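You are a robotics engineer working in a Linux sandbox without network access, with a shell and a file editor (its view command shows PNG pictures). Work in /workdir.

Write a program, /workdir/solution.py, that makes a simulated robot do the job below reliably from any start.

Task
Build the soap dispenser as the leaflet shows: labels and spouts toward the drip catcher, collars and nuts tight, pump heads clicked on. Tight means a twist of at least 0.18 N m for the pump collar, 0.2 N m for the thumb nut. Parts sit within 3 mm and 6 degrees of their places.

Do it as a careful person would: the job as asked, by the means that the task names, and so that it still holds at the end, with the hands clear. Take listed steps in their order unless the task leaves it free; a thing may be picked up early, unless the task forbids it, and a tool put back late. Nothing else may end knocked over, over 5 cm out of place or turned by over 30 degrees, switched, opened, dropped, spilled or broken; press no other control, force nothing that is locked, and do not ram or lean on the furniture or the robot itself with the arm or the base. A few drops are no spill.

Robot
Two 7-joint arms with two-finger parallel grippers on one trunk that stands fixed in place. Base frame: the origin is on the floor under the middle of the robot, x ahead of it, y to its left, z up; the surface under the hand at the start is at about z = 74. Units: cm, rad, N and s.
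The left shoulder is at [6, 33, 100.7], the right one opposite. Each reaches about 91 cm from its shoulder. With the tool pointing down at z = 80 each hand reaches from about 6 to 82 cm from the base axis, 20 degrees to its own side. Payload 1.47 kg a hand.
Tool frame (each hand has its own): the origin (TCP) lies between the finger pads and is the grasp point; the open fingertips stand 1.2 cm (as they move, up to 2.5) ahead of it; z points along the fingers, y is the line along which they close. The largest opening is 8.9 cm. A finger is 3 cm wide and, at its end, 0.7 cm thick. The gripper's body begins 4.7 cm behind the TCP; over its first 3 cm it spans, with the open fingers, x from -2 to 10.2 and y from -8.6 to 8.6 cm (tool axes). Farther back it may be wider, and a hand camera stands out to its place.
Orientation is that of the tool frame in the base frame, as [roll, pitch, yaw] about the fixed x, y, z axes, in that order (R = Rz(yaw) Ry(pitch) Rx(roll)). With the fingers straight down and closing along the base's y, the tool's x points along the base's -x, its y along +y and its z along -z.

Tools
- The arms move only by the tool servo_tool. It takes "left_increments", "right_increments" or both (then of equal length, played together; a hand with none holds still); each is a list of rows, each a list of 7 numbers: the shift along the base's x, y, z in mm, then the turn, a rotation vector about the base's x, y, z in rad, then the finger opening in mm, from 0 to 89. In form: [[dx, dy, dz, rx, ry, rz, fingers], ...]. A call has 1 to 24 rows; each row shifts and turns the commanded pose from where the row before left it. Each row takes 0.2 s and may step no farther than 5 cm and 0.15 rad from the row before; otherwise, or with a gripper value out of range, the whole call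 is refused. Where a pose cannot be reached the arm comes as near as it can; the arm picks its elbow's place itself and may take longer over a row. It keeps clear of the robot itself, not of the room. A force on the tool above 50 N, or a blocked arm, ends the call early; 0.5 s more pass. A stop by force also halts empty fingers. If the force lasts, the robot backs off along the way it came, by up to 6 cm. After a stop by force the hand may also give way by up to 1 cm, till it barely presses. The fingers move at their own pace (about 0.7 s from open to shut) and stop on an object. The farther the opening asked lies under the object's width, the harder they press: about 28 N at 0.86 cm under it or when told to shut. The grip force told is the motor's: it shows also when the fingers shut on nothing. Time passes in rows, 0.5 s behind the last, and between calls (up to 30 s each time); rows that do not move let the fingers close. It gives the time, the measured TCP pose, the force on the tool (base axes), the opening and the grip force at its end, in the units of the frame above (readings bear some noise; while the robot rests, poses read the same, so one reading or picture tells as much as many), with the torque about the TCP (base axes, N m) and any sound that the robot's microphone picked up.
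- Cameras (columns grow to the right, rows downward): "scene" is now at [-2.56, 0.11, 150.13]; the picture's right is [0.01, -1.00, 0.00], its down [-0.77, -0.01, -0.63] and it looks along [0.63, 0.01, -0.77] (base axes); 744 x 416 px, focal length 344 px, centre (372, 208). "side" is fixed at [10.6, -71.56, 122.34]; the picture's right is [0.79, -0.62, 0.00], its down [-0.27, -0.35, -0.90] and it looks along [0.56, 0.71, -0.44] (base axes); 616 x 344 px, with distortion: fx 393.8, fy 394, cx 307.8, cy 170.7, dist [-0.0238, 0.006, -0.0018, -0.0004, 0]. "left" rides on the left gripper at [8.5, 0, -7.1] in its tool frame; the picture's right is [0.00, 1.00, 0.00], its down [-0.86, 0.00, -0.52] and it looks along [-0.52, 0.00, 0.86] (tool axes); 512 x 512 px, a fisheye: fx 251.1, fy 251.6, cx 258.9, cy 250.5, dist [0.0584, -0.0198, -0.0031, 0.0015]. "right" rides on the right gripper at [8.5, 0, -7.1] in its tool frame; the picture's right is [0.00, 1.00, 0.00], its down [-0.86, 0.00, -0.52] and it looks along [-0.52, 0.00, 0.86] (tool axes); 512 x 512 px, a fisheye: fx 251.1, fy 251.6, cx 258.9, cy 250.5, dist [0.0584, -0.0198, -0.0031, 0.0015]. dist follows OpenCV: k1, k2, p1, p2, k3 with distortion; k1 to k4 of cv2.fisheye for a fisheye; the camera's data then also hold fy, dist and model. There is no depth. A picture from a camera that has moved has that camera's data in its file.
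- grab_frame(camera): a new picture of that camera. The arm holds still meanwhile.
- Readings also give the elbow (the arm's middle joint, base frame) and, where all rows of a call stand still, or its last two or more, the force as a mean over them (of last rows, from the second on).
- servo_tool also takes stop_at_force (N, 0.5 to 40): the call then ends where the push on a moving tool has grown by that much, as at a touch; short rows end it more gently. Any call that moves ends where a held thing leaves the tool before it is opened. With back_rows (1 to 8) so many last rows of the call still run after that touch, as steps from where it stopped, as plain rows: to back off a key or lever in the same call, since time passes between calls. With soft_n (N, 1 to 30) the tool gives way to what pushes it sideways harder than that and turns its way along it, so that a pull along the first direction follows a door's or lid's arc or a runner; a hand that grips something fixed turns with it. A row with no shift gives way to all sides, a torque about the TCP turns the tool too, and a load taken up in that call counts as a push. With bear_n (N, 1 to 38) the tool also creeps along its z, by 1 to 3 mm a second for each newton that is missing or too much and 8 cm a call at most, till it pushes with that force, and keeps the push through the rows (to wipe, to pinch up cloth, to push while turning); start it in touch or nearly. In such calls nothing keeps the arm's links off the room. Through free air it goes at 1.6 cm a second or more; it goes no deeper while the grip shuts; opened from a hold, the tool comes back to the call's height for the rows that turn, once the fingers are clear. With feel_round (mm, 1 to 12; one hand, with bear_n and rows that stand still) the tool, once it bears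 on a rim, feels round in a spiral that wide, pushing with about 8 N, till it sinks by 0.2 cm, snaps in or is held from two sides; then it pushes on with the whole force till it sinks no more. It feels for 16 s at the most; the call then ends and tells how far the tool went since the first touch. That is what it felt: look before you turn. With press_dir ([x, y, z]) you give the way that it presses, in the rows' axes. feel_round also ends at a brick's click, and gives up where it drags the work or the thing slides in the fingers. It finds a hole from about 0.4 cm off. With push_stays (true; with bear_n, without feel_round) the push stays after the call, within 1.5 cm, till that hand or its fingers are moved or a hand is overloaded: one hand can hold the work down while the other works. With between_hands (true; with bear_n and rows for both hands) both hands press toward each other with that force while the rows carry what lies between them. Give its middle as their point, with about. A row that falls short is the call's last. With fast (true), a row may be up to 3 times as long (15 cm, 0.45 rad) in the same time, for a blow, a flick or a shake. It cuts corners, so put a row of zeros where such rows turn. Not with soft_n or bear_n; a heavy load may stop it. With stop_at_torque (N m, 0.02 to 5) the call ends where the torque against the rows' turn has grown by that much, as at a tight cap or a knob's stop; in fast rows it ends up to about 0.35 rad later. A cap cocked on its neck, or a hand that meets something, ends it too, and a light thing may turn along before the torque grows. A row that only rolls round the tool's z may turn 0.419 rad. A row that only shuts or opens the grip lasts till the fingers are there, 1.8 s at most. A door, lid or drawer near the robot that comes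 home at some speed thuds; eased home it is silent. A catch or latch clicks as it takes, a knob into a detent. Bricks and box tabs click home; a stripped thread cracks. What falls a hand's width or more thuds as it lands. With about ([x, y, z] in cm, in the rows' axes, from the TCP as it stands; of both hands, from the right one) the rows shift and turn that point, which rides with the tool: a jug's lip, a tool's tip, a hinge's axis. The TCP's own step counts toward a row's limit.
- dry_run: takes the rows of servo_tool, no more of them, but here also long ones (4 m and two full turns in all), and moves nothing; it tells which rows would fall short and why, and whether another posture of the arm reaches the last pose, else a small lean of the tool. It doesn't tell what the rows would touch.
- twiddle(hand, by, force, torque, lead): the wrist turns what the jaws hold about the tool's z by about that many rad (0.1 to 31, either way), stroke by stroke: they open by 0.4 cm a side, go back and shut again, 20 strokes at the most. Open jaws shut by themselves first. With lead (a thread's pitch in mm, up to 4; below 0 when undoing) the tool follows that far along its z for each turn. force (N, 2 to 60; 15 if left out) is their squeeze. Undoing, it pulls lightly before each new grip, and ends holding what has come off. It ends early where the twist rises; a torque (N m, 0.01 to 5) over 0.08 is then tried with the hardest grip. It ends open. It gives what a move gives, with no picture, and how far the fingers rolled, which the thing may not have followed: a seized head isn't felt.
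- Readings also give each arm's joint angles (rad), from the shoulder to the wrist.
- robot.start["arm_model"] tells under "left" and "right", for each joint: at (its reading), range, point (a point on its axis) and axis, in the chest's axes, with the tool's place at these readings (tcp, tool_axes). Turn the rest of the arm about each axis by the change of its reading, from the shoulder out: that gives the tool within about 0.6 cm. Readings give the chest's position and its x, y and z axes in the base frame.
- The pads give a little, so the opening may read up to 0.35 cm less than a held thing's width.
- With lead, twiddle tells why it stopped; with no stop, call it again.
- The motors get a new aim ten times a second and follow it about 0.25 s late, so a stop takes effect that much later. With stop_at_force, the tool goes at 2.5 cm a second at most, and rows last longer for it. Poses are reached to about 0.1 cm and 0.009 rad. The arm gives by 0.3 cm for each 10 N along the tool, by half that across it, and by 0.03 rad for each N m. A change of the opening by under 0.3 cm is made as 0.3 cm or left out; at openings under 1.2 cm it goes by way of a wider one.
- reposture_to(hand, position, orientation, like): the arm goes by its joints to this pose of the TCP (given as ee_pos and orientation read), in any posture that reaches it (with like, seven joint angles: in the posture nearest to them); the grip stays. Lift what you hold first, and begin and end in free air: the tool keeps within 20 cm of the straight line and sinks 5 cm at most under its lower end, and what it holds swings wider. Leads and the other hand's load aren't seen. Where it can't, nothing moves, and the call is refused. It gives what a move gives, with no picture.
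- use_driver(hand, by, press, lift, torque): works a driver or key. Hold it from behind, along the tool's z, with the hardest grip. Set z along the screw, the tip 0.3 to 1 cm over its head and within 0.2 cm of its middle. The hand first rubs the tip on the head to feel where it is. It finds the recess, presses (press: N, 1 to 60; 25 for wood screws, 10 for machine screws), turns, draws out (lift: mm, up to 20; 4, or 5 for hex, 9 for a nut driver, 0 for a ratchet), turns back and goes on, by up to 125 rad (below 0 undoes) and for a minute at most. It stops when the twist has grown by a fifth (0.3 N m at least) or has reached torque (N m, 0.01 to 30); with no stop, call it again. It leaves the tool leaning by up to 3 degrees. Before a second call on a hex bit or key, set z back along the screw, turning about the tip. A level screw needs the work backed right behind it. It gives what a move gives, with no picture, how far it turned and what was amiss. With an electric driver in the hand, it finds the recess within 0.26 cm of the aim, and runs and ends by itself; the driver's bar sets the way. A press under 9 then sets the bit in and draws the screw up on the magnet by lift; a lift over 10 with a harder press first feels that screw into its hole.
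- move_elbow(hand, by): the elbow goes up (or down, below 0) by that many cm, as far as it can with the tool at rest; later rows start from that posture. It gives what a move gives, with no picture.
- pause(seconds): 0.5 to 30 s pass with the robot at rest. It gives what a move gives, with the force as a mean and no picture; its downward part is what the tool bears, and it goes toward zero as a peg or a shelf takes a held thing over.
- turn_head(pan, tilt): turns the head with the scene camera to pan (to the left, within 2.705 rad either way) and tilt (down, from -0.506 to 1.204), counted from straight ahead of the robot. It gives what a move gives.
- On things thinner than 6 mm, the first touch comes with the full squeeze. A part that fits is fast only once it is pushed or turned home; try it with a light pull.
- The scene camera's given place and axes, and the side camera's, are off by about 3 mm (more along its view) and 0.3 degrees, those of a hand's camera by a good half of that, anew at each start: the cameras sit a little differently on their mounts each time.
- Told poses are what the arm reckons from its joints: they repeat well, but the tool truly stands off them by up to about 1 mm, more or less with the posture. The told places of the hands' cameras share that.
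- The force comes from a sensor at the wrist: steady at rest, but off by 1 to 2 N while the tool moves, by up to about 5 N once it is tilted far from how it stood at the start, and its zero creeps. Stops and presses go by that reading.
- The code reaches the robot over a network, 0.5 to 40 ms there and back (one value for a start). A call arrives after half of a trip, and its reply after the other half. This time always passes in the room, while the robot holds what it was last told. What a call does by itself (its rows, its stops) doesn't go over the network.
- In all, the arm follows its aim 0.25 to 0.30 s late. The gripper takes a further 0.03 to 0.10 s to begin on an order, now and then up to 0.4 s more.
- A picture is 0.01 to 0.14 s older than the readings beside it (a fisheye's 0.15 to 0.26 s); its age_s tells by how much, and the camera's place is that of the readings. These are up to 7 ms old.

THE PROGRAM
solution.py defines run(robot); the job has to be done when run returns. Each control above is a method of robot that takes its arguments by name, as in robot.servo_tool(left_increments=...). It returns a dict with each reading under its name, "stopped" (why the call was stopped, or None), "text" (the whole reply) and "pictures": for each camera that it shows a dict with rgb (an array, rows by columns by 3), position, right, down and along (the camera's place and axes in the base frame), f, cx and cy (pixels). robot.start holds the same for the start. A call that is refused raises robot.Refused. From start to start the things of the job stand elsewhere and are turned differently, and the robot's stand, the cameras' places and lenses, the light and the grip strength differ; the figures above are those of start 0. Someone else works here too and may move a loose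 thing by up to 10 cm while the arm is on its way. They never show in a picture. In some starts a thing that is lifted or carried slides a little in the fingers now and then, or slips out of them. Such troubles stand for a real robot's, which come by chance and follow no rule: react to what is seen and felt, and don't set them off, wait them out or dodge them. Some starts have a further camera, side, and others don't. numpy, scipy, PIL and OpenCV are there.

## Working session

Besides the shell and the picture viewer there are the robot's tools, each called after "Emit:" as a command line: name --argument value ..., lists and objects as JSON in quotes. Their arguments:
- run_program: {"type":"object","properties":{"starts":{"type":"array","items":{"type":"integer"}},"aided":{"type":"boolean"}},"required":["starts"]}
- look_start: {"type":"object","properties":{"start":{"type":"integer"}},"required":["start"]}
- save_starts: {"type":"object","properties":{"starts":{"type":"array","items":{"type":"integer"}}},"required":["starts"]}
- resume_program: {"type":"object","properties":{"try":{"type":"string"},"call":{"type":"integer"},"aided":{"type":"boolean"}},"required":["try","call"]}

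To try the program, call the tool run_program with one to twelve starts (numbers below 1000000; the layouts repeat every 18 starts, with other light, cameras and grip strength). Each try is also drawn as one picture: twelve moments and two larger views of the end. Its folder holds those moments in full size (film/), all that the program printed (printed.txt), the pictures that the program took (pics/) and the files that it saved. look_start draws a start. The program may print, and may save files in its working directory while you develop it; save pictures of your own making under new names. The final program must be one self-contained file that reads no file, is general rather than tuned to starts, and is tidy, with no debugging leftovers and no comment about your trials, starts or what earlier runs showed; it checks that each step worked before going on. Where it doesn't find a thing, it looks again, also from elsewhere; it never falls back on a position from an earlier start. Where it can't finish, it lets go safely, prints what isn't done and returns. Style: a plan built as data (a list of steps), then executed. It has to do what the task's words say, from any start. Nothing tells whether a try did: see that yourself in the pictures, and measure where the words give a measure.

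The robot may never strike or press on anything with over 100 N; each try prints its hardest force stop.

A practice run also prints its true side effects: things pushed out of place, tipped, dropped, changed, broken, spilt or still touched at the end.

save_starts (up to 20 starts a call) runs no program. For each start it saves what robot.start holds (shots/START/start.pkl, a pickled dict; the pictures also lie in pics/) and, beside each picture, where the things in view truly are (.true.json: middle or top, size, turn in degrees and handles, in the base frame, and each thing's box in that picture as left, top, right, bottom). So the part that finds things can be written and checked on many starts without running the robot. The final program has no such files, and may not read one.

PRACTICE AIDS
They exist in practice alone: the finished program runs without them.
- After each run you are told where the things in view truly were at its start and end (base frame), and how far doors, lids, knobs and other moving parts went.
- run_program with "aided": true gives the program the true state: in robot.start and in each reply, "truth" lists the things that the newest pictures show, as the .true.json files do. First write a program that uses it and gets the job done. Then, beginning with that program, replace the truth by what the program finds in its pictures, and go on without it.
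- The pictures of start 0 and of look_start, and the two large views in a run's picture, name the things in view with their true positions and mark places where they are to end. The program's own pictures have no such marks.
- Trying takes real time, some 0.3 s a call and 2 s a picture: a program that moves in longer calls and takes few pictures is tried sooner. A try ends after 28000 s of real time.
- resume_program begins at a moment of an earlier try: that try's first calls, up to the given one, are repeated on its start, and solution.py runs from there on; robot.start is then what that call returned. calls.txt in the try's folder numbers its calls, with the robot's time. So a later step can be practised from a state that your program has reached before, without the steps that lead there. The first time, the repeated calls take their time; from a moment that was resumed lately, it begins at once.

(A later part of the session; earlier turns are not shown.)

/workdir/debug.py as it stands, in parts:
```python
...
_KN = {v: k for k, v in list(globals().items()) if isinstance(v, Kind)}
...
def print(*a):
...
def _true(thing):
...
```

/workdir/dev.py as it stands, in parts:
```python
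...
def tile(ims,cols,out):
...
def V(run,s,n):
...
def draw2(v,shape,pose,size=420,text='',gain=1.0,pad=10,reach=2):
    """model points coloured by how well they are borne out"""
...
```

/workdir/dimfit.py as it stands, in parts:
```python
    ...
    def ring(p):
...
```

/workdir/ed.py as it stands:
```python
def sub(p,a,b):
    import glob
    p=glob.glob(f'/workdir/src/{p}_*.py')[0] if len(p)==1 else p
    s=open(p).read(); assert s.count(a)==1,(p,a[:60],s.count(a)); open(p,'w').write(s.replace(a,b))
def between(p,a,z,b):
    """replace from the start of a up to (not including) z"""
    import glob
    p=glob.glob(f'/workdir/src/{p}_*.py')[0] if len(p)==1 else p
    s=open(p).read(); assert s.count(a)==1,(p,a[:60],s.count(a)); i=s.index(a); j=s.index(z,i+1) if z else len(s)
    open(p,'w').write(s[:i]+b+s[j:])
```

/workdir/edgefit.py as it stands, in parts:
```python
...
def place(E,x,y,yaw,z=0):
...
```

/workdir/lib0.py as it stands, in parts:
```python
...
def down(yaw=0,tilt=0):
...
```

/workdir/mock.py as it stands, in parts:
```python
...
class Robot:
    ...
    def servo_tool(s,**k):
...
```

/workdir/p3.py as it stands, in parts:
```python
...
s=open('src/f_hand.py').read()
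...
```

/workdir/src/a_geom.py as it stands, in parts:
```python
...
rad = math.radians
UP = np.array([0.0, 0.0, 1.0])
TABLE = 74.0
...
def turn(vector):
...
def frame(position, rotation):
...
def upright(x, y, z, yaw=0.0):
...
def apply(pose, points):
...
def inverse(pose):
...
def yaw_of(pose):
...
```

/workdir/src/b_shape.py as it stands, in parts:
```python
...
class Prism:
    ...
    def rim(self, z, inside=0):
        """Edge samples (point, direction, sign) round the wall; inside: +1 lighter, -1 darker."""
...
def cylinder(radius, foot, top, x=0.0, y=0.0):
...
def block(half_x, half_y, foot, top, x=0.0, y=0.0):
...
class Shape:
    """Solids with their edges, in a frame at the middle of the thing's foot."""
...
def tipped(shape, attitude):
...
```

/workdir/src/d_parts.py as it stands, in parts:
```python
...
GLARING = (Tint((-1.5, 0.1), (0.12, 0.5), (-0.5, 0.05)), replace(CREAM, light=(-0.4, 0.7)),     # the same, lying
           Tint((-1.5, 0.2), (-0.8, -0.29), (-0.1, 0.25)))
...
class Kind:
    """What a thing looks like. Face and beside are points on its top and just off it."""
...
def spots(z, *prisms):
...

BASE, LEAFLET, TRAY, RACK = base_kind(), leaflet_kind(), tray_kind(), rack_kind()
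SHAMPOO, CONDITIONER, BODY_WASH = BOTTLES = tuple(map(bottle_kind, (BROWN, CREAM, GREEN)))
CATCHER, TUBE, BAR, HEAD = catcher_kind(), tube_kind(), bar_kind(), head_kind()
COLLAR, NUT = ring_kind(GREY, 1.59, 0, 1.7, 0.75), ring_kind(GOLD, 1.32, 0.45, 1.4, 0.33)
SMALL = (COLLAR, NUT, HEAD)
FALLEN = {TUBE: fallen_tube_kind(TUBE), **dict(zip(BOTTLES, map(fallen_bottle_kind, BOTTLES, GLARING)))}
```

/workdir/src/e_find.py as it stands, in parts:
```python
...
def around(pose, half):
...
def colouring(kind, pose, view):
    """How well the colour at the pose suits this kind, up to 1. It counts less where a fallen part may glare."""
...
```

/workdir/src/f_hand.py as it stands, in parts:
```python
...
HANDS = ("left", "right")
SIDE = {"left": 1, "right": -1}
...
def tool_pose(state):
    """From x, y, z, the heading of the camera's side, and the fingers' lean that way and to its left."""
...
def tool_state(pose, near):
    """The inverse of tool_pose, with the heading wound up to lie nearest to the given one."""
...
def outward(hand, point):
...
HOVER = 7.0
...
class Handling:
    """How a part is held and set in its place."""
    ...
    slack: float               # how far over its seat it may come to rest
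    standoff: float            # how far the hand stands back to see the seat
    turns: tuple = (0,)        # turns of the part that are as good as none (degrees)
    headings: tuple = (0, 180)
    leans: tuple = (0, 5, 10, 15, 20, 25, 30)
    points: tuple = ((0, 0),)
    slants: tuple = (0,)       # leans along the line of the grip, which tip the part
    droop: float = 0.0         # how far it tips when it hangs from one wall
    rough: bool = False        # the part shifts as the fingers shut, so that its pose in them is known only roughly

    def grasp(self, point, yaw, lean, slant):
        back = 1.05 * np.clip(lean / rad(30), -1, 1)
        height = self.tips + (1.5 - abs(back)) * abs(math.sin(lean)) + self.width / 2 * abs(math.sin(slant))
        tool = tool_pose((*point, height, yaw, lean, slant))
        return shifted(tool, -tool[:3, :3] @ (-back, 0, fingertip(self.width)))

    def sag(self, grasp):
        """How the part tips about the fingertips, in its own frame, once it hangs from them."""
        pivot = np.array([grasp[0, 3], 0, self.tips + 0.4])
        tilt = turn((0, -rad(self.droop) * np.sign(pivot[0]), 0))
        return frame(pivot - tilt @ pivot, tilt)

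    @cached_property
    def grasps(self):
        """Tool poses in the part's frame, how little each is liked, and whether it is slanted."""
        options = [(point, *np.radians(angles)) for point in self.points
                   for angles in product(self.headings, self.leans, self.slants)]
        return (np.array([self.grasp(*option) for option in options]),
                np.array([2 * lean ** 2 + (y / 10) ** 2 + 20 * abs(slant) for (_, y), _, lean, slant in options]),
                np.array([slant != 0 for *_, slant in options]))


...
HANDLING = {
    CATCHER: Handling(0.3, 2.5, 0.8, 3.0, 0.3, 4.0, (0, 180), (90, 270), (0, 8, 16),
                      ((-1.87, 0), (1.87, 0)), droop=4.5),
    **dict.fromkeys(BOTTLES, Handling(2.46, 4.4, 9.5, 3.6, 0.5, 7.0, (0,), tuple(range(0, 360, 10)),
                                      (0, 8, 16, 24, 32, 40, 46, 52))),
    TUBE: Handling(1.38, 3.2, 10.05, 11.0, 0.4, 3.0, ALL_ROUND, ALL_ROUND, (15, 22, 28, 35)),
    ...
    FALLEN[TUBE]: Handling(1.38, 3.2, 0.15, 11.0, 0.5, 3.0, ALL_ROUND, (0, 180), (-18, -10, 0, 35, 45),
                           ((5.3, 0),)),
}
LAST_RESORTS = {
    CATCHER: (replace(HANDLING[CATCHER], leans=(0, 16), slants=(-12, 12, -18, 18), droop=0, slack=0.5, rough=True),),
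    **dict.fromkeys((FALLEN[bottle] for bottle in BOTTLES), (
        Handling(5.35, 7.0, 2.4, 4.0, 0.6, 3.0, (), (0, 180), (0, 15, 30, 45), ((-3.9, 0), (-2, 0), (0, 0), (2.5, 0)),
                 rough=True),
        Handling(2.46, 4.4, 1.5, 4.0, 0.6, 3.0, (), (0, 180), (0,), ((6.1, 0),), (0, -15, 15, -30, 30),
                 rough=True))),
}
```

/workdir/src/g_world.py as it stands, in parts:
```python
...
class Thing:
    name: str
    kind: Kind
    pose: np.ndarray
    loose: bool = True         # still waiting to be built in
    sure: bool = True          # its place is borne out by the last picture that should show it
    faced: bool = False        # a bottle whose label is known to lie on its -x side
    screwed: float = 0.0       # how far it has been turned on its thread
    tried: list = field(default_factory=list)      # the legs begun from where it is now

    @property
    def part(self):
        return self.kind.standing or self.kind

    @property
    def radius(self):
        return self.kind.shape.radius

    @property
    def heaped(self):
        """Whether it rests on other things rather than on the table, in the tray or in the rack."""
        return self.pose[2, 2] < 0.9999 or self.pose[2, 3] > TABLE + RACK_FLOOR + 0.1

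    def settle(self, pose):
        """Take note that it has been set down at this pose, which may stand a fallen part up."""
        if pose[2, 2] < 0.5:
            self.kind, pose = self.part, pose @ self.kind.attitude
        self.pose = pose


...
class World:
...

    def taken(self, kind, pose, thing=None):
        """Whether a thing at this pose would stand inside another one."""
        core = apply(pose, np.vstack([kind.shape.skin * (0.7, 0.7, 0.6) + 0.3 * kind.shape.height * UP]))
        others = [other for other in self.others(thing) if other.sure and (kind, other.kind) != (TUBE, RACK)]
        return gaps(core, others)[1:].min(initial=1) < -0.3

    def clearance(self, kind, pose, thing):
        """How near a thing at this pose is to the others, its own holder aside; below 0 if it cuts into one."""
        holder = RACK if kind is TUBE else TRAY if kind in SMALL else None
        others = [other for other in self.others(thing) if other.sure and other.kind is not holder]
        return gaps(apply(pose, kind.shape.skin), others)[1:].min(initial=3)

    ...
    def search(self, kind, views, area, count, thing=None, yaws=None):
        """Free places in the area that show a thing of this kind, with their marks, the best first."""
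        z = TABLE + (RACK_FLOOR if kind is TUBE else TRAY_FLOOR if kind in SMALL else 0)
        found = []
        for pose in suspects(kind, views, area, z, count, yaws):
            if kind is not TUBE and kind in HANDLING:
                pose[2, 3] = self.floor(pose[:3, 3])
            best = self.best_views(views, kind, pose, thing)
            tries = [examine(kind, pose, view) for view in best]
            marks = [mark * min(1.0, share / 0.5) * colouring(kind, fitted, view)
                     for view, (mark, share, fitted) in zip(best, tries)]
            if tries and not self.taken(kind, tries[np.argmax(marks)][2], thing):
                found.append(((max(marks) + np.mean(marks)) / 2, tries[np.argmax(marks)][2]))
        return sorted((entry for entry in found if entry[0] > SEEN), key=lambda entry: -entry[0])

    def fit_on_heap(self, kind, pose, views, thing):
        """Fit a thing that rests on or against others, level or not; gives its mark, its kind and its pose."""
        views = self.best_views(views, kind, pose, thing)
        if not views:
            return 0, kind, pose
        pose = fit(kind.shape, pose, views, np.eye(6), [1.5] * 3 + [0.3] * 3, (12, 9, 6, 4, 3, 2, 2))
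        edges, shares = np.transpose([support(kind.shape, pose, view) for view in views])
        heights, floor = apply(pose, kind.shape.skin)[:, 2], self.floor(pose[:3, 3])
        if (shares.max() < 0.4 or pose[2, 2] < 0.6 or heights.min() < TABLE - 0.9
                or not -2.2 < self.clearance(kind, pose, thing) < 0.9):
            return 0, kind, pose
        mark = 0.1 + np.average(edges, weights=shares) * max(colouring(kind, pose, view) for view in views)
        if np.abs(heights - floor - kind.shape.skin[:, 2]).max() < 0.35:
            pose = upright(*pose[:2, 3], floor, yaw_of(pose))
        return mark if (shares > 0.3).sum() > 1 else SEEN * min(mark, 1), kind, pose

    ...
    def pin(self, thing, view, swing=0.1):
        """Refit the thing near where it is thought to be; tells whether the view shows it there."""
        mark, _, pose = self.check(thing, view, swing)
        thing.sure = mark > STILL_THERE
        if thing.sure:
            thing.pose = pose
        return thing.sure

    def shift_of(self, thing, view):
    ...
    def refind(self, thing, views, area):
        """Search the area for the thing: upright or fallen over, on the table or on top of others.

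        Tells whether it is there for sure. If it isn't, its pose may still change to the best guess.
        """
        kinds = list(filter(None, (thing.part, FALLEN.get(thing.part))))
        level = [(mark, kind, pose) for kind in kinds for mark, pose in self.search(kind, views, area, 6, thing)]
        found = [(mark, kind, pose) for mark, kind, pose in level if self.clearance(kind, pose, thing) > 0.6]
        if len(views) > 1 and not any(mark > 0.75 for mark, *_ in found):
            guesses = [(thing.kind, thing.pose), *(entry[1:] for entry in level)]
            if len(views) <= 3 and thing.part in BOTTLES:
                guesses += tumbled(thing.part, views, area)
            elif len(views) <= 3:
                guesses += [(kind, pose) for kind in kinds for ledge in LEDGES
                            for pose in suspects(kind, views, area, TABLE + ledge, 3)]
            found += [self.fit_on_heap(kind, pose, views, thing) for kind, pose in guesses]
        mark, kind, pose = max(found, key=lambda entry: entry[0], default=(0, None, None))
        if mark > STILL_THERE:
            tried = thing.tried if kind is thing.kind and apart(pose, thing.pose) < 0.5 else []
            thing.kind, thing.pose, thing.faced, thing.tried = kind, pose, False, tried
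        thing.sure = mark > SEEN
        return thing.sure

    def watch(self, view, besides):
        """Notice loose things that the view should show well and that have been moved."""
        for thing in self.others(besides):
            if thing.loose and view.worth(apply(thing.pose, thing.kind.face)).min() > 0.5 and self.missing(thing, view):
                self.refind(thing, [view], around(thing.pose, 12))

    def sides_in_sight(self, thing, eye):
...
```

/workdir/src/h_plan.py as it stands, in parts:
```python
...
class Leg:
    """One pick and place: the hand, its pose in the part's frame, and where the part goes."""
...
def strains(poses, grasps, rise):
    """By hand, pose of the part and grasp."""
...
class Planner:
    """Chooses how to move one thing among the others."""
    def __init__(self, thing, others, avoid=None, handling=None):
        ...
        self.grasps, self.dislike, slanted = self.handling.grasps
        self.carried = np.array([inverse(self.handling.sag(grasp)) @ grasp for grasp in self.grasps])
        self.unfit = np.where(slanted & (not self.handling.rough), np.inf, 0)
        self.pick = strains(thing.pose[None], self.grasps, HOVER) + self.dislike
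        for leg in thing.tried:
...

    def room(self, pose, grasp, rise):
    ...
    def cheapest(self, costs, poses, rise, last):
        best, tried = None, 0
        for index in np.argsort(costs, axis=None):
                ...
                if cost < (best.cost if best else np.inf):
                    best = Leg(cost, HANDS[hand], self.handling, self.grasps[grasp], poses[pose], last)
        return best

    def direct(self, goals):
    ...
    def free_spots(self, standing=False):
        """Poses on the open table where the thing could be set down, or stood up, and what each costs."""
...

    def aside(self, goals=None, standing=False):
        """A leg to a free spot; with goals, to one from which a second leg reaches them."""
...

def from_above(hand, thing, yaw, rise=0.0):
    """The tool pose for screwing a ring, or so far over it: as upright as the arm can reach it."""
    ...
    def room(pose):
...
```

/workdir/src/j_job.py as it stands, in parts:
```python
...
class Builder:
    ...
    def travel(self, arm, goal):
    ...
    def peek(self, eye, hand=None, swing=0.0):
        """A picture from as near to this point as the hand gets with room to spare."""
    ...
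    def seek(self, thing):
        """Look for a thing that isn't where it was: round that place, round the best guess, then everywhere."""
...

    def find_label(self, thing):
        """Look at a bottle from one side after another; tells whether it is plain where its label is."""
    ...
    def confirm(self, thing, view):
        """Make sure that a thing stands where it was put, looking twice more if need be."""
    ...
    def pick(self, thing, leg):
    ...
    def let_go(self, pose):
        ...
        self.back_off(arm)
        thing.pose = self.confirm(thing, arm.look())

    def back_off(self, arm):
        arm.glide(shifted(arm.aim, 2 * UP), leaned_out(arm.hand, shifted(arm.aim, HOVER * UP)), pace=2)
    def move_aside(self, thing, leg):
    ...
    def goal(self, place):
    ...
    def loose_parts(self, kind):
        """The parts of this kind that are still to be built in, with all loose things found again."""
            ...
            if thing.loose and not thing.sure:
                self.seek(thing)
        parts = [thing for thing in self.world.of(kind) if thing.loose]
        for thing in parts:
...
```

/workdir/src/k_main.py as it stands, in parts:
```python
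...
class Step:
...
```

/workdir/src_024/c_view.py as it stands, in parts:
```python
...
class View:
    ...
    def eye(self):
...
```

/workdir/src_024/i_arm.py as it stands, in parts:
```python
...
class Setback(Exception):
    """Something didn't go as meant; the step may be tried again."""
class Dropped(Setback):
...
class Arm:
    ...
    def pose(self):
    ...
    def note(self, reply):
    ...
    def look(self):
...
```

View /workdir/v/a.png

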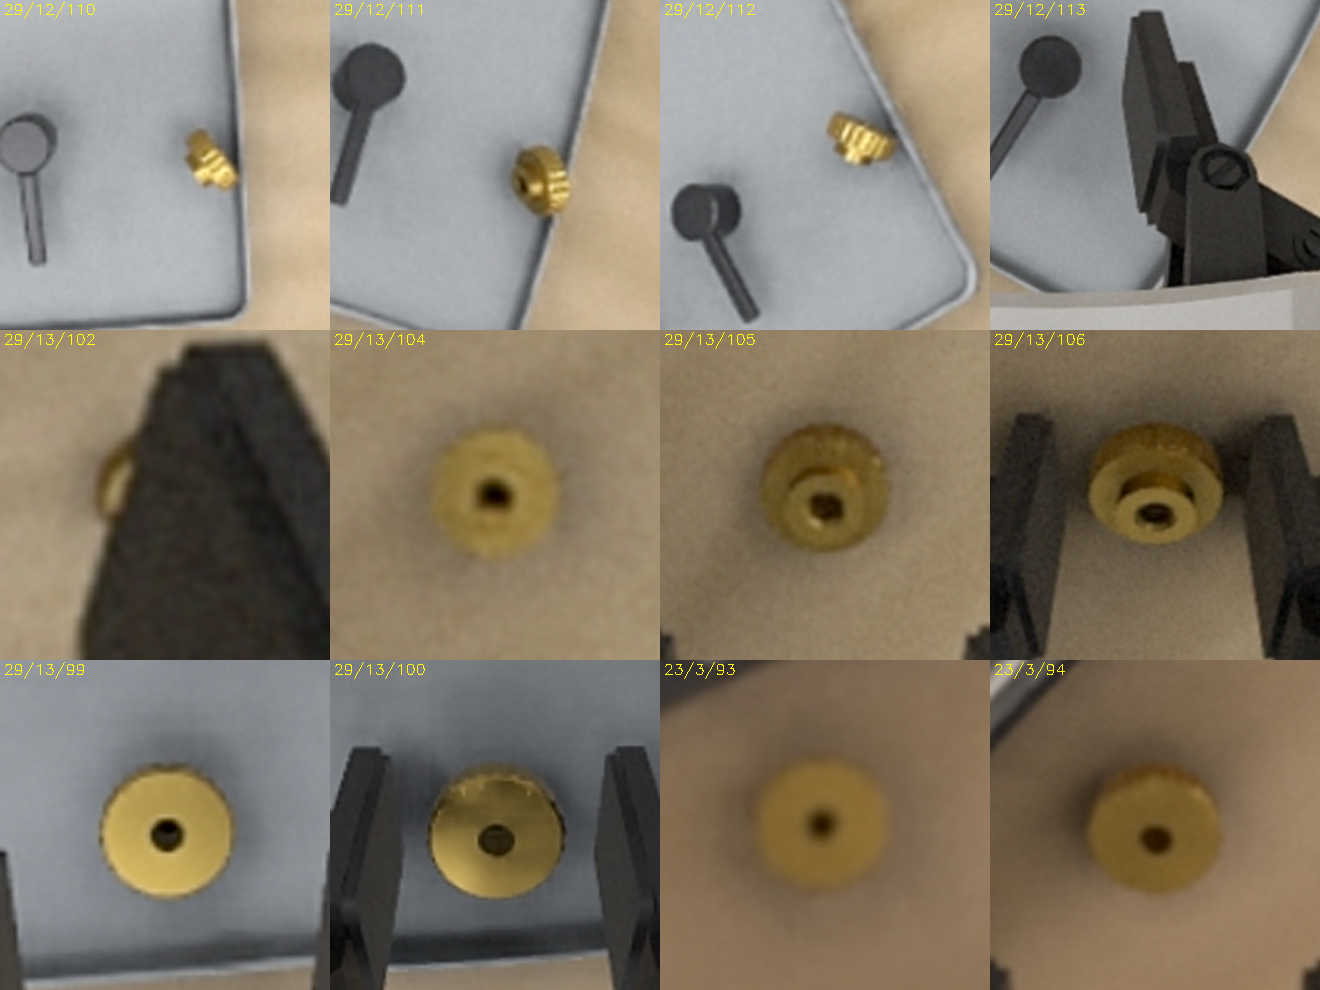

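```bash
cd /workdir && cp -r src src_029 && python - <<'E'
from ed import *
# ---- parts
sub('d','''    @property
    def attitude(self):''','''    @property
    def part(self):
        return self.standing or self

    @property
    def attitude(self):''')
sub('d','''BASE, LEAFLET, TRAY, RACK =''','''def tipped_ring_kinds(ring, bore, hub=None):
    """A ring on its side, and upside down. The bore and the hub are the radii that show at its foot."""
    body = ring.shape.solids[0]
    radius, length = body.corner, body.top - body.foot
    shape = replace(ring.shape, rims=(*ring.shape.rims, cylinder(bore, 0, 0).rim(0)))
    if hub:
        hub = cylinder(hub, 0, body.foot)
        shape = Shape((body, hub), (*shape.rims, hub.rim(0), hub.rim(body.foot)), (0, 1))
    side = tipped(shape, frame((length / 2 - body.top, 0, radius), turn((0, rad(90), 0))))
    flipped = tipped(shape, frame(body.top * UP, turn((0, math.pi, 0))))
    return (Kind(side, ring.tint, spots(radius + 0.65, block(length / 4, radius / 2, 0, 0)),
                 spots(radius + 0.65, block(length / 2 + 1, radius + 0.6, 0, 0)), 2 * math.pi, 0.15, ring),
            replace(ring, shape=flipped, standing=ring))


BASE, LEAFLET, TRAY, RACK =''')
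sub('d','''COLLAR, NUT = ring_kind''','''COLLAR, NUT = RINGS = ring_kind''')
sub('d','''BOTTLES, GLARING)))}
''','''BOTTLES, GLARING)))}
FLIPPED = {}
FALLEN[COLLAR], FLIPPED[COLLAR] = tipped_ring_kinds(COLLAR, 1.3)
FALLEN[NUT], FLIPPED[NUT] = tipped_ring_kinds(NUT, 0.33, 0.7)
''')
# ---- world
sub('g','''        return self.kind.standing or self.kind
''','''        return self.kind.part
''')
sub('g','''        """Take note that it has been set down at this pose, which may stand a fallen part up."""
        if pose[2, 2] < 0.5:
            self.kind, pose = self.part, pose @ self.kind.attitude
''','''        """Take note that it has been set down at this pose, which may stand a bottle up or let a ring topple."""
        if pose[2, 2] < 0.5:
            self.kind, pose, self.sure = self.part, pose @ self.kind.attitude, self.part not in RINGS
''')
sub('g','''    def taken(self, kind, pose, thing=None):
        """Whether a thing at this pose would stand inside another one."""
        core = apply(pose, np.vstack([kind.shape.skin * (0.7, 0.7, 0.6) + 0.3 * kind.shape.height * UP]))
        others = [other for other in self.others(thing) if other.sure and (kind, other.kind) != (TUBE, RACK)]
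''','''    def taken(self, kind, pose, thing=None, hollow=()):
        """Whether a thing at this pose would stand inside another one that isn't of a hollow kind."""
        core = apply(pose, kind.shape.skin * (0.7, 0.7, 0.6) + 0.3 * kind.shape.height * UP)
        others = [other for other in self.others(thing)
                  if other.sure and other.kind not in hollow and (kind, other.kind) != (TUBE, RACK)]
''')
sub('g','''TRAY if kind in SMALL else None''','''TRAY if kind.part in SMALL else None''')
sub('g','''TRAY_FLOOR if kind in SMALL else 0)''','''TRAY_FLOOR if kind.part in SMALL else 0)''')
sub('g','''        if (shares.max() < 0.4 or pose[2, 2] < 0.6 or heights.min() < TABLE - 0.9
                or not -2.2 < self.clearance(kind, pose, thing) < 0.9):
            return 0, kind, pose
        mark = 0.1 + np.average(edges, weights=shares) * max(colouring(kind, pose, view) for view in views)
''','''        if (shares.max() < 0.4 or pose[2, 2] < 0.6 or heights.min() < TABLE - 0.9
                or not -2.2 < self.clearance(kind, pose, thing) < 0.9
                or kind.part not in BOTTLES and self.taken(kind, pose, thing, (BASE, CATCHER, RACK, TRAY))):
            return 0, kind, pose
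        colour = max(colouring(kind, pose, view) for view, share in zip(views, shares) if share > 0.3)
        mark = 0.1 + np.average(edges, weights=shares) * colour
''')
sub('g','''(thing.part, FALLEN.get(thing.part))))''','''(thing.part, FALLEN.get(thing.part), FLIPPED.get(thing.part))))''')
sub('g','''                self.refind(thing, [view], around(thing.pose, 12))
''','''                thing.sure = self.refind(thing, [view], around(thing.pose, 12)) and thing.part not in RINGS
''')
E
sed -i "s/^_KN.update({v: f'FALLEN.*/_KN.update({v: f'FALLEN[{_KN[k]}]' for k, v in FALLEN.items()}); _KN.update({v: f'FLIPPED[{_KN[k]}]' for k, v in FLIPPED.items()})/; s/{\"FALLEN\" if th.kind.standing else \"\"}/{_KN[th.kind] if th.kind.standing else \"\"}/" debug.py
cat > t3.py <<'E'
from t1 import *
def test(run,s,ns,at,half=24):
    vs=[V(run,s,n) for n in ns]; w=vs[-1].world; th=min([t for t in w.things if 'nut' in t.name and t.loose],key=lambda t:t.sure); th.sure=False
    for k,nm in ((NUT,'up'),(FALLEN[NUT],'side'),(FLIPPED[NUT],'flip')):
        t=time.time(); r=w.search(k,vs,around(upright(*at,74),half),6,th)
        print('  ',nm,[(round(float(m),2),p[:2,3].round(2).tolist(),round(math.degrees(yaw_of(p)))) for m,p in r[:3]],f'{time.time()-t:.1f}s')
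    ok=w.refind(th,vs,around(upright(*at,74),half)); print(run,s,ns,ok,{NUT:'up',FALLEN[NUT]:'side',FLIPPED[NUT]:'flip'}[th.kind],th.pose[:3,3],round(math.degrees(yaw_of(th.pose))))
    return vs,th
ims=[]
for a in [(29,12,(110,111,112),(45.6,-37)),(29,13,(102,103,104),(53,15)),(29,13,(105,),(43,6),4),(29,13,(106,),(43,6),4),(29,13,(121,),(60,33),4),(23,3,(93,),(52,14)),(23,3,(94,),(52,14),4),(23,3,(95,),(52,14),4),(29,13,(129,130,131),(65,18))]:
    vs,th=test(*a)
    ims+=[draw2(v,th.kind.shape,th.pose,260) for v in vs]
tile(ims,5,'v/a.png')
E
python t3.py 2>&1 | tail -40 | cut -c1-200
```

```text
   up [] 0.4s
   side [(0.57, [46.32, -38.98], -61)] 1.0s
   flip [] 0.6s
29 12 (110, 111, 112) True side [ 46.319 -38.983  74.4  ] -61
   up [(0.7, [42.96, 6.07], 0)] 0.4s
   side [] 1.4s
   flip [(0.68, [42.93, 6.29], 0), (0.68, [42.93, 6.29], 180)] 0.9s
29 13 (102, 103, 104) True up [42.956  6.073 74.   ] 0
   up [] 0.0s
   side [] 0.2s
   flip [(0.62, [43.05, 5.82], 0), (0.6, [43.07, 5.82], 180)] 0.0s
29 13 (105,) True flip [43.053  5.819 74.4  ] 0
   up [] 0.0s
   side [] 0.3s
   flip [(0.57, [43.18, 5.6], 0), (0.56, [43.19, 5.6], 180)] 0.1s
29 13 (106,) True flip [43.181  5.596 74.4  ] 0
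   up [] 0.0s
   side [] 0.2s
   flip [(0.58, [60.19, 32.76], 0)] 0.0s
29 13 (121,) True flip [60.187 32.762 74.4  ] 0
   up [(0.65, [52.32, 14.74], 0)] 0.2s
   side [] 0.9s
   flip [] 0.4s
23 3 (93,) True up [52.323 14.744 74.   ] 0
   up [(0.74, [52.41, 14.67], 0)] 0.0s
   side [] 0.4s
   flip [] 0.1s
23 3 (94,) True up [52.411 14.667 74.   ] 0
   up [] 0.1s
   side [] 0.4s
   flip [] 0.2s
23 3 (95,) False up [52.407 14.67  74.   ] 0
   up [(0.72, [61.12, 33.1], 0)] 0.5s
   side [] 1.4s
   flip [(0.69, [61.12, 33.14], 0), (0.68, [61.12, 33.15], 180)] 1.1s
29 13 (129, 130, 131) True up [61.12  33.104 74.   ] 0
```

View /workdir/v/a.png

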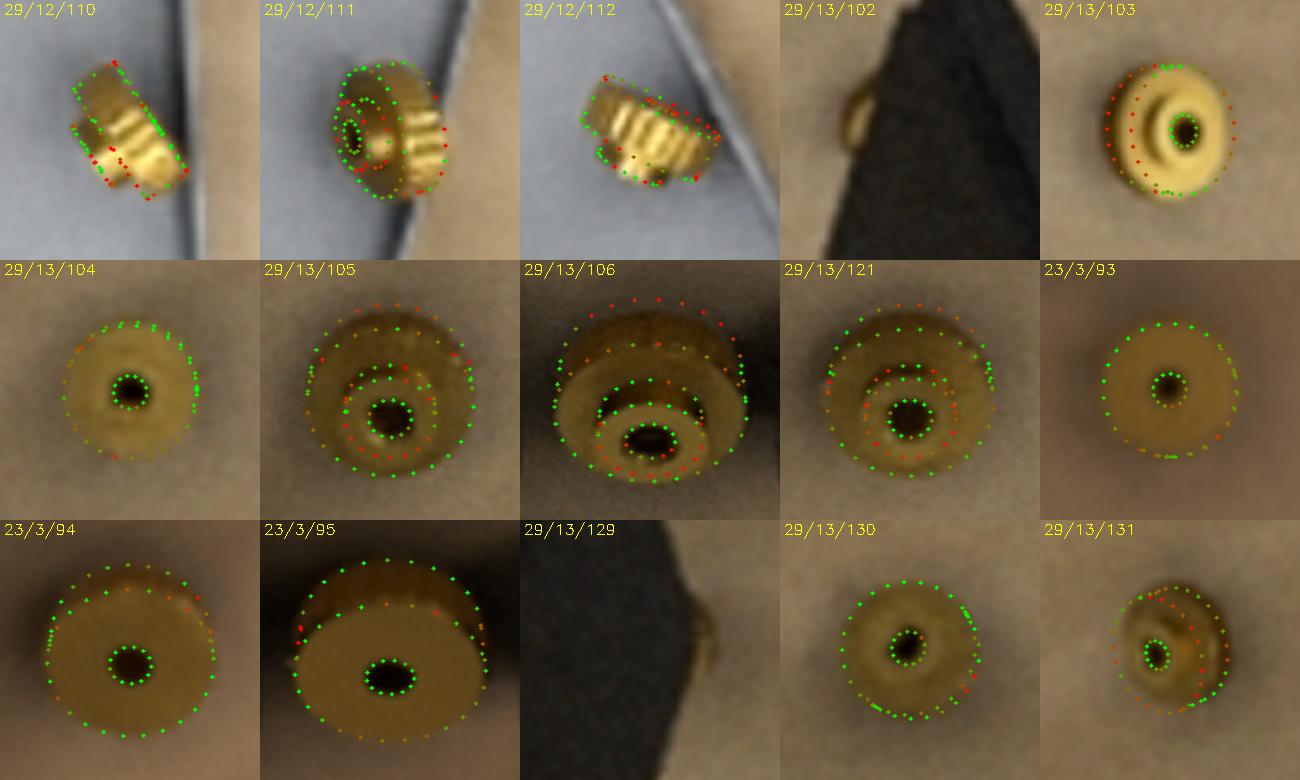

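```bash
cd /workdir && python - <<'E'
from ed import *
sub('f','''    rough: bool = False        # the part shifts as the fingers shut, so that its pose in them is known only roughly
''','''    rough: bool = False        # the part shifts as the fingers shut, so that its pose in them is known only roughly
    last_lean: float = None    # the lean that the hand goes over to before it lets go, which rolls the part
''')
sub('f','''    @cached_property
    def grasps(self):''','''    def roll(self, grasp):
        """How the part is rolled over before it is let go, in its own frame."""
        if self.last_lean is None:
            return np.eye(4)
        return self.grasp((0, 0), tool_state(grasp, 0)[3], rad(self.last_lean), 0) @ inverse(grasp)

    @cached_property
    def grasps(self):''')
sub('f','''                           ((5.3, 0),)),
}
''','''                           ((5.3, 0),)),
}
ROLLING = {}
for ring in RINGS:
    low = replace(HANDLING[ring], tips=0.15, turns=(), leans=(0, 10, 20))
    HANDLING[FALLEN[ring]] = replace(low, tips=0.4, headings=(0, 180), slants=(0, -10, 10))
    HANDLING[FLIPPED[ring]] = low
    ROLLING[FALLEN[ring]] = replace(low, headings=(180,), leans=(44, 50), last_lean=-30)
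    ROLLING[FLIPPED[ring]] = replace(low, leans=(51,), last_lean=-33)
''')
sub('f','''                 rough=True))),
}''','''                 rough=True))),
    **{FALLEN[ring]: (Handling(ring.shape.height, 3.2, 1.1, 4.0, 0.6, 3.0, (), (90, 270), (0, 10, 20), rough=True),)
       for ring in RINGS},
}''')
sub('h','''        self.carried = np.array([inverse(self.handling.sag(grasp)) @ grasp for grasp in self.grasps])
''','''        self.carried = np.array([self.handling.roll(grasp) @ inverse(self.handling.sag(grasp)) @ grasp
                                 for grasp in self.grasps])
''')
sub('h','''                    best = Leg(cost, HANDS[hand], self.handling, self.grasps[grasp], poses[pose], last)
''','''                    goal = poses[pose] @ self.handling.roll(self.grasps[grasp])
                    best = Leg(cost, HANDS[hand], self.handling, self.grasps[grasp], goal, last)
''')
between('h','''    def aside(self, goals=None''','''def from_above''','''    def aside(self, onward=None, standing=False):
        """A leg to a free spot. Onward, if given, tells what it costs to go on from each spot."""
        poses, costs = self.free_spots(standing)
        if self.thing.kind is TUBE or not len(poses):
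            return None
        costs = costs + (onward(poses) if onward else 0)
        return self.cheapest(self.pick + strains(poses, self.carried, HOVER) + costs[:, None] + 2, poses, HOVER, False)

    def relay_costs(self, goals, poses):
        """What it costs to take the thing on from each of the poses to one of the goals."""
        put = strains(goals, self.carried, self.handling.entry) + self.dislike + self.unfit
        onward = np.full(put.shape, np.inf)
        for index in np.argsort(put, axis=None)[:min(200, np.isfinite(put).sum())]:
            at = np.unravel_index(index, put.shape)
            onward[at] = put[at] + self.room(goals[at[1]], self.carried[at[2]], self.handling.entry)
        return (strains(poses, self.carried, HOVER) + onward.min(1, keepdims=True, initial=np.inf)).min((0, 2))

    def pick_costs(self, poses):
        """What it costs to pick the thing up at each of the poses."""
        return np.array([costs.min() + self.room(pose, self.grasps[costs.argmin()], HOVER) if costs.min() < 4 else np.inf
                         for pose, costs in zip(poses, strains(poses, self.grasps, HOVER).min(0))])

    def toward(self, goal):
        """The next leg that brings the thing toward its goal, or None.

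        A thing that rests on others goes to the open table first. There a fallen bottle is stood up, and a ring
        is rolled upright by a quarter turn at a time.
        """
        thing = self.thing
        if thing.kind in ROLLING:
            roller = Planner(thing, self.others, handling=ROLLING[thing.kind])
            leg, onward = roller.aside(), roller.pick_costs
        elif self.handling.turns:
            goals = np.array([goal @ upright(0, 0, 0, rad(angle)) for angle in self.handling.turns])
            goals = goals @ inverse(thing.kind.attitude)
            leg, onward = self.direct(goals), partial(self.relay_costs, goals)
        else:
            leg, onward = self.aside(standing=True), partial(self.relay_costs, self.free_spots(standing=True)[0])
        if not leg or thing.heaped or leg.cost > (9 if thing.kind.standing else 6):
            detour = self.aside(onward)
            if detour and (not leg or thing.heaped or detour.cost < leg.cost):
                leg = detour
        for handling in LAST_RESORTS.get(thing.kind, ()):
            planner = Planner(thing, self.others, handling=handling)
            leg = leg or (handling.turns and planner.direct(goals)) or planner.aside()
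        return leg


''')
sub('j','''        thing.pose = self.confirm(thing, arm.look())

    def back_off''','''        if thing.sure:
            thing.pose = self.confirm(thing, arm.look())

    def back_off''')
sub('j','''    def find_label(self, thing):''','''    def find_again(self, thing):
        """Seek a thing. Which way up a ring lies only shows from close by and aslant."""
        self.seek(thing)
        if thing.part in RINGS:
            views = [self.peek(thing.pose[:3, 3] + offset) for offset in ((-10, 0, 15), (-2, 10, 15), (-2, -10, 15))]
            if not self.world.refind(thing, views, around(thing.pose, 4)):
                raise Setback(f"it isn't plain how the {thing.name} lies")

    def find_label(self, thing):''')
sub('j','''                self.seek(thing)
        parts''','''                self.find_again(thing)
        parts''')
E
head -18 src/a_geom.py; grep -n "aside(" src/*.py mock.py; cat drop3.py; cat drop4.py
```

```text
import copy
import math
from contextlib import suppress
from dataclasses import dataclass, field, replace
from functools import cache, cached_property
from itertools import product

import cv2
import numpy as np
from scipy.ndimage import binary_closing, binary_fill_holes, gaussian_filter
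from scipy.spatial.transform import Rotation

rad = math.radians
UP = np.array([0.0, 0.0, 1.0])
TABLE = 74.0
BENCH = (22.0, 102.0, -72.0, 72.0)


src/h_plan.py:91:    def aside(self, onward=None, standing=False):
src/h_plan.py:122:            leg, onward = roller.aside(), roller.pick_costs
src/h_plan.py:128:            leg, onward = self.aside(standing=True), partial(self.relay_costs, self.free_spots(standing=True)[0])
src/h_plan.py:130:            detour = self.aside(onward)
src/h_plan.py:135:            leg = leg or (handling.turns and planner.direct(goals)) or planner.aside()
src/j_job.py:339:    def move_aside(self, thing, leg):
src/j_job.py:390:                leg = Planner(thing, self.world.others(thing)).aside()
src/j_job.py:392:                    self.move_aside(thing, leg)
src/j_job.py:408:                leg = Planner(other, self.world.others(other), avoid=thing).aside()
src/j_job.py:410:                    return self.move_aside(other, leg)
src/j_job.py:420:        leg = Planner(thing, self.world.others(thing)).aside()
src/j_job.py:422:            self.move_aside(thing, leg)
src/j_job.py:436:            self.move_aside(thing, leg)
_DONE = {}; _sd0 = Builder.set_down
def _sd(b, goal, height, bed=None):
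    arm, thing = b.hold.arm, b.hold.thing; key = _S['step']; rng = np.random.default_rng(int(abs(arm.aim[0, 3]) * 1000))
    if bed is None or _DONE.get(key, 0) >= 1: return _sd0(b, goal, height, bed)
    _DONE[key] = _DONE.get(key, 0) + 1
    entry = shifted(goal @ inverse(b.hold.pose), height * UP); off = b.stand_off(entry); poses = []
    arm.play = lambda p, **k: poses.extend(p); aim = arm.aim
    b.go(arm, off); del arm.play; arm.aim = aim
    poses = poses[:-2] + [blend(off, entry, s) for s in (0.15, 0.4, 0.65, 0.85, 1, 1)]
    k = int(rng.integers(max(1, len(poses) - 14), len(poses))); arm.play(poses[:max(0, k - 10)])
    batch = poses[max(0, k - 10):k + 3]; first = k - max(0, k - 10) - 1
    rows = [[*map(float, 10 * (new[:3, 3] - old[:3, 3])), *map(float, turn_between(new, old)), 0.0 if i < first else min(89, 10 * arm.width + 15)] for i, (old, new) in enumerate(zip([arm.aim, *batch], batch))]
    rows += [[0] * 6 + rows[-1][6:]] * 2
    arm.note(b.robot.servo_tool(**{arm.hand + '_increments': rows})); arm.aim = arm.pose; arm.opening = rows[-1][6] / 10
    arm.rise(3); raise Dropped(f'test drop {k - len(poses)}')
Builder.set_down = _sd
_mp0 = make_plan
def make_plan(): return [s for s in _mp0() if s.arguments[0].kind in BOTTLES + (CATCHER, BAR)]
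_DONE = {}; _sd0 = Builder.set_down
def _sd(b, goal, height, bed=None):
    arm, thing = b.hold.arm, b.hold.thing; key = _S['step']; rng = np.random.default_rng(int(abs(arm.aim[0, 3]) * 1000))
    if thing.kind is CATCHER and bed and not _DONE.get('c'):
        _DONE['c'] = 1; d = rng.choice([0.8, -0.8]); print('  offset', d); return _sd0(b, shifted(goal, (d, 0, 0.6)), height)
    if thing.kind is CATCHER or bed is None or _DONE.get(key, 0) >= 1: return _sd0(b, goal, height, bed)
    _DONE[key] = _DONE.get(key, 0) + 1
    entry = shifted(goal @ inverse(b.hold.pose), height * UP); off = b.stand_off(entry); poses = []
    arm.play = lambda p, **k: poses.extend(p); aim = arm.aim
    b.go(arm, off); del arm.play; arm.aim = aim
    poses = poses[:-2] + [blend(off, entry, s) for s in (0.15, 0.4, 0.65, 0.85, 1, 1)]
    k = int(rng.integers(max(1, len(poses) - 11), len(poses) - 4)); arm.play(poses[:max(0, k - 10)])
    batch = poses[max(0, k - 10):k + 3]; first = k - max(0, k - 10) - 1
    rows = [[*map(float, 10 * (new[:3, 3] - old[:3, 3])), *map(float, turn_between(new, old)), 0.0 if i < first else min(89, 10 * arm.width + 15)] for i, (old, new) in enumerate(zip([arm.aim, *batch], batch))]
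    rows += [[0] * 6 + rows[-1][6:]] * 2
    arm.note(b.robot.servo_tool(**{arm.hand + '_increments': rows})); arm.aim = arm.pose; arm.opening = rows[-1][6] / 10
    arm.rise(3); raise Dropped(f'test drop {k - len(poses)}')
Builder.set_down = _sd
_mp0 = make_plan
def make_plan(): return [s for s in _mp0() if s.arguments[0].kind in BOTTLES + (CATCHER,)]

_cf0 = Builder.confirm
Builder.confirm = lambda b, th, v: th.pose if th.kind is CATCHER and _S['step'].startswith('put the drip') else _cf0(b, th, v)
```

```bash
cd /workdir && sed -i 's/^from functools import cache, cached_property/from functools import cache, cached_property, partial/' src/a_geom.py && python - <<'E'
from ed import *
sub('h','''            leg, onward = self.aside(standing=True), partial(self.relay_costs, self.free_spots(standing=True)[0])
''','''            goals = self.free_spots(standing=True)[0]
            leg, onward = self.aside(standing=True), partial(self.relay_costs, goals)
''')
E
cat > drop5.py <<'E'
_DONE = {}
def _test(b, place, n):
    kind = place.kind; parts = b.loose_parts(kind); goal = b.goal(place)
    bad = [t for t in parts if t.kind is not kind or t.heaped]
    if bad:
        leg = Planner(bad[0], b.world.others(bad[0])).toward(goal)
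        if not leg: print('  NO PLAN', _KN[bad[0].kind]); bad[0].loose = False; return True
        _bi.print('   ', _KN[bad[0].kind][:4], 'roll' if leg.handling.last_lean else 'move', end=''); b.move_aside(bad[0], leg); return False
    if _DONE.get((kind, n)):
        th = _DONE[kind, n]; _bi.print('  -> up', _true(th)[-5:]); return True
    rng = np.random.default_rng(int(abs(b.active.aim[0, 3] + b.base.pose[1, 3]) * 1000) + n)
    thing = parts[n % len(parts)]; leg = Planner(thing, b.world.others(thing)).aside(); b.pick(thing, leg); arm = b.hold.arm
    spots = Planner(thing, b.world.others(thing)).free_spots()[0]; spots = [s for s in spots if abs(s[1, 3] - 22 * SIDE[arm.hand]) < 30]
    at = spots[rng.integers(len(spots))][:3, 3] if n % 3 else thing.pose[:3, 3]
    b.travel(arm, tool_pose((*at[:2], TABLE + rng.uniform(9, 17), outward(arm.hand, at) + rng.uniform(-1, 1), rng.uniform(0.3, 0.9), rng.uniform(-0.3, 0.3))))
    d = rng.normal(0, 6, 2).tolist()
    arm.note(b.robot.servo_tool(**{arm.hand + '_increments': [d + [3, 0, 0, 0, 0.0]] * 2 + [d + [3, 0, 0, 0, 50.0]] * 3 + [[0] * 6 + [50.0]] * 2})); arm.aim = arm.pose; arm.opening = 5
    _DONE[kind, n] = thing; raise Dropped('test drop')
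_mp0 = make_plan
def make_plan():
    places = {s.arguments[0].kind: s.arguments[0] for s in _mp0()}
    return [Step(f'put {_KN[k]} {n} in place', _test, (places[k], n)) for n in range(3) for k in (NUT, COLLAR)]
E
./build.sh d drop5.py; cat > t4.py <<'E'
from t1 import *
vs=[V(29,12,n) for n in (110,111,112)]; w=vs[-1].world; th=[t for t in w.things if 'nut' in t.name and t.loose][0]; th.sure=False
w.refind(th,vs,around(th.pose,24)); goal=upright(70,12.5,86)
def show(leg,th):
    print(leg and (round(leg.cost,1),leg.hand,leg.handling.last_lean,leg.handling.width,np.degrees(tool_state(th.pose@leg.grasp,0)[3:]).round(),leg.goal[:3,3].round(1),np.degrees(tool_state(leg.goal@leg.grasp,0)[3:]).round(), round(math.degrees(math.acos((leg.goal@th.kind.attitude)[2,2])))))
for i in range(2):
    t=time.time(); leg=Planner(th,w.others(th)).toward(goal); show(leg,th); print(time.time()-t); th.pose=leg.goal
for kind in (FLIPPED[NUT],FALLEN[NUT],FALLEN[COLLAR]):
  for x,y,yaw in ((43,6,0),(60,33,1),(52,-10,2),(80,30,3),(35,-10,4)):
    th.kind=kind; th.pose=upright(x,y,74,yaw); t=time.time(); leg=Planner(th,w.others(th)).toward(goal); print(f'{time.time()-t:.1f}',end=' '); show(leg,th)
E
python t4.py 2>&1 | tail -30 | cut -c1-200
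```

```text
2217 solution.py
(np.float64(10.6), 'right', None, 2.56, array([-61.,   0., -10.]), array([40., -7., 74.]), array([120.,   0., -10.]), 90)
1.377157211303711
(np.float64(5.0), 'left', -30, 2.56, array([-60.,  44.,   0.]), array([38.9, -0. , 75.3]), array([-60., -30.,   0.]), 16)
0.24070477485656738
0.3 (np.float64(5.9), 'right', -33, 2.56, array([165.,  51.,  -0.]), array([43.4,  1.4, 75.5]), array([ 45., -33.,  -0.]), 96)
0.3 (np.float64(5.8), 'left', -33, 2.56, array([-123.,   51.,    0.]), array([57.7, 33. , 75.5]), array([  0., -33.,  -0.]), 96)
0.3 (np.float64(6.2), 'right', -33, 2.56, array([70., 51.,  0.]), array([48.4, -8.6, 75.5]), array([ 45., -33.,  -0.]), 96)
0.3 (np.float64(6.3), 'left', -33, 2.56, array([-68.,  51.,   0.]), array([57.7, 33. , 75.5]), array([ -0., -33.,   0.]), 96)
0.3 (np.float64(5.8), 'right', -33, 2.56, array([-176.,   51.,    0.]), array([33.4, -8.6, 75.5]), array([ 45., -33.,  -0.]), 96)
0.2 (np.float64(5.2), 'right', -30, 2.56, array([-180.,   44.,   -0.]), array([38.9,  6. , 75.3]), array([ 60., -30.,  -0.]), 16)
0.2 (np.float64(5.1), 'left', -30, 2.56, array([-123.,   44.,   -0.]), array([57.7, 33. , 75.3]), array([  0., -30.,   0.]), 16)
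0.2 (np.float64(5.2), 'left', -30, 2.56, array([-65.,  44.,   0.]), array([48.9, -0. , 75.3]), array([-60., -30.,   0.]), 16)
0.2 (np.float64(5.2), 'left', -30, 2.56, array([-8., 44.,  0.]), array([57.7, 33. , 75.3]), array([  0., -30.,   0.]), 16)
0.2 (np.float64(6.5), 'left', -30, 2.56, array([49., 44., -0.]), array([33.9, -0. , 75.3]), array([-60., -30.,   0.]), 16)
0.3 (np.float64(5.2), 'right', -30, 3.19, array([-180.,   44.,   -0.]), array([38.9,  6. , 75.3]), array([ 60., -30.,  -0.]), 16)
0.2 (np.float64(5.1), 'left', -30, 3.19, array([-123.,   44.,   -0.]), array([57.7, 33. , 75.3]), array([  0., -30.,   0.]), 16)
0.3 (np.float64(5.2), 'left', -30, 3.19, array([-65.,  44.,   0.]), array([48.9, -0. , 75.3]), array([-60., -30.,   0.]), 16)
0.3 (np.float64(5.2), 'left', -30, 3.19, array([-8., 44.,  0.]), array([57.7, 33. , 75.3]), array([  0., -30.,   0.]), 16)
0.3 (np.float64(6.5), 'left', -30, 3.19, array([49., 44., -0.]), array([33.9, -0. , 75.3]), array([-60., -30.,   0.]), 16)
```

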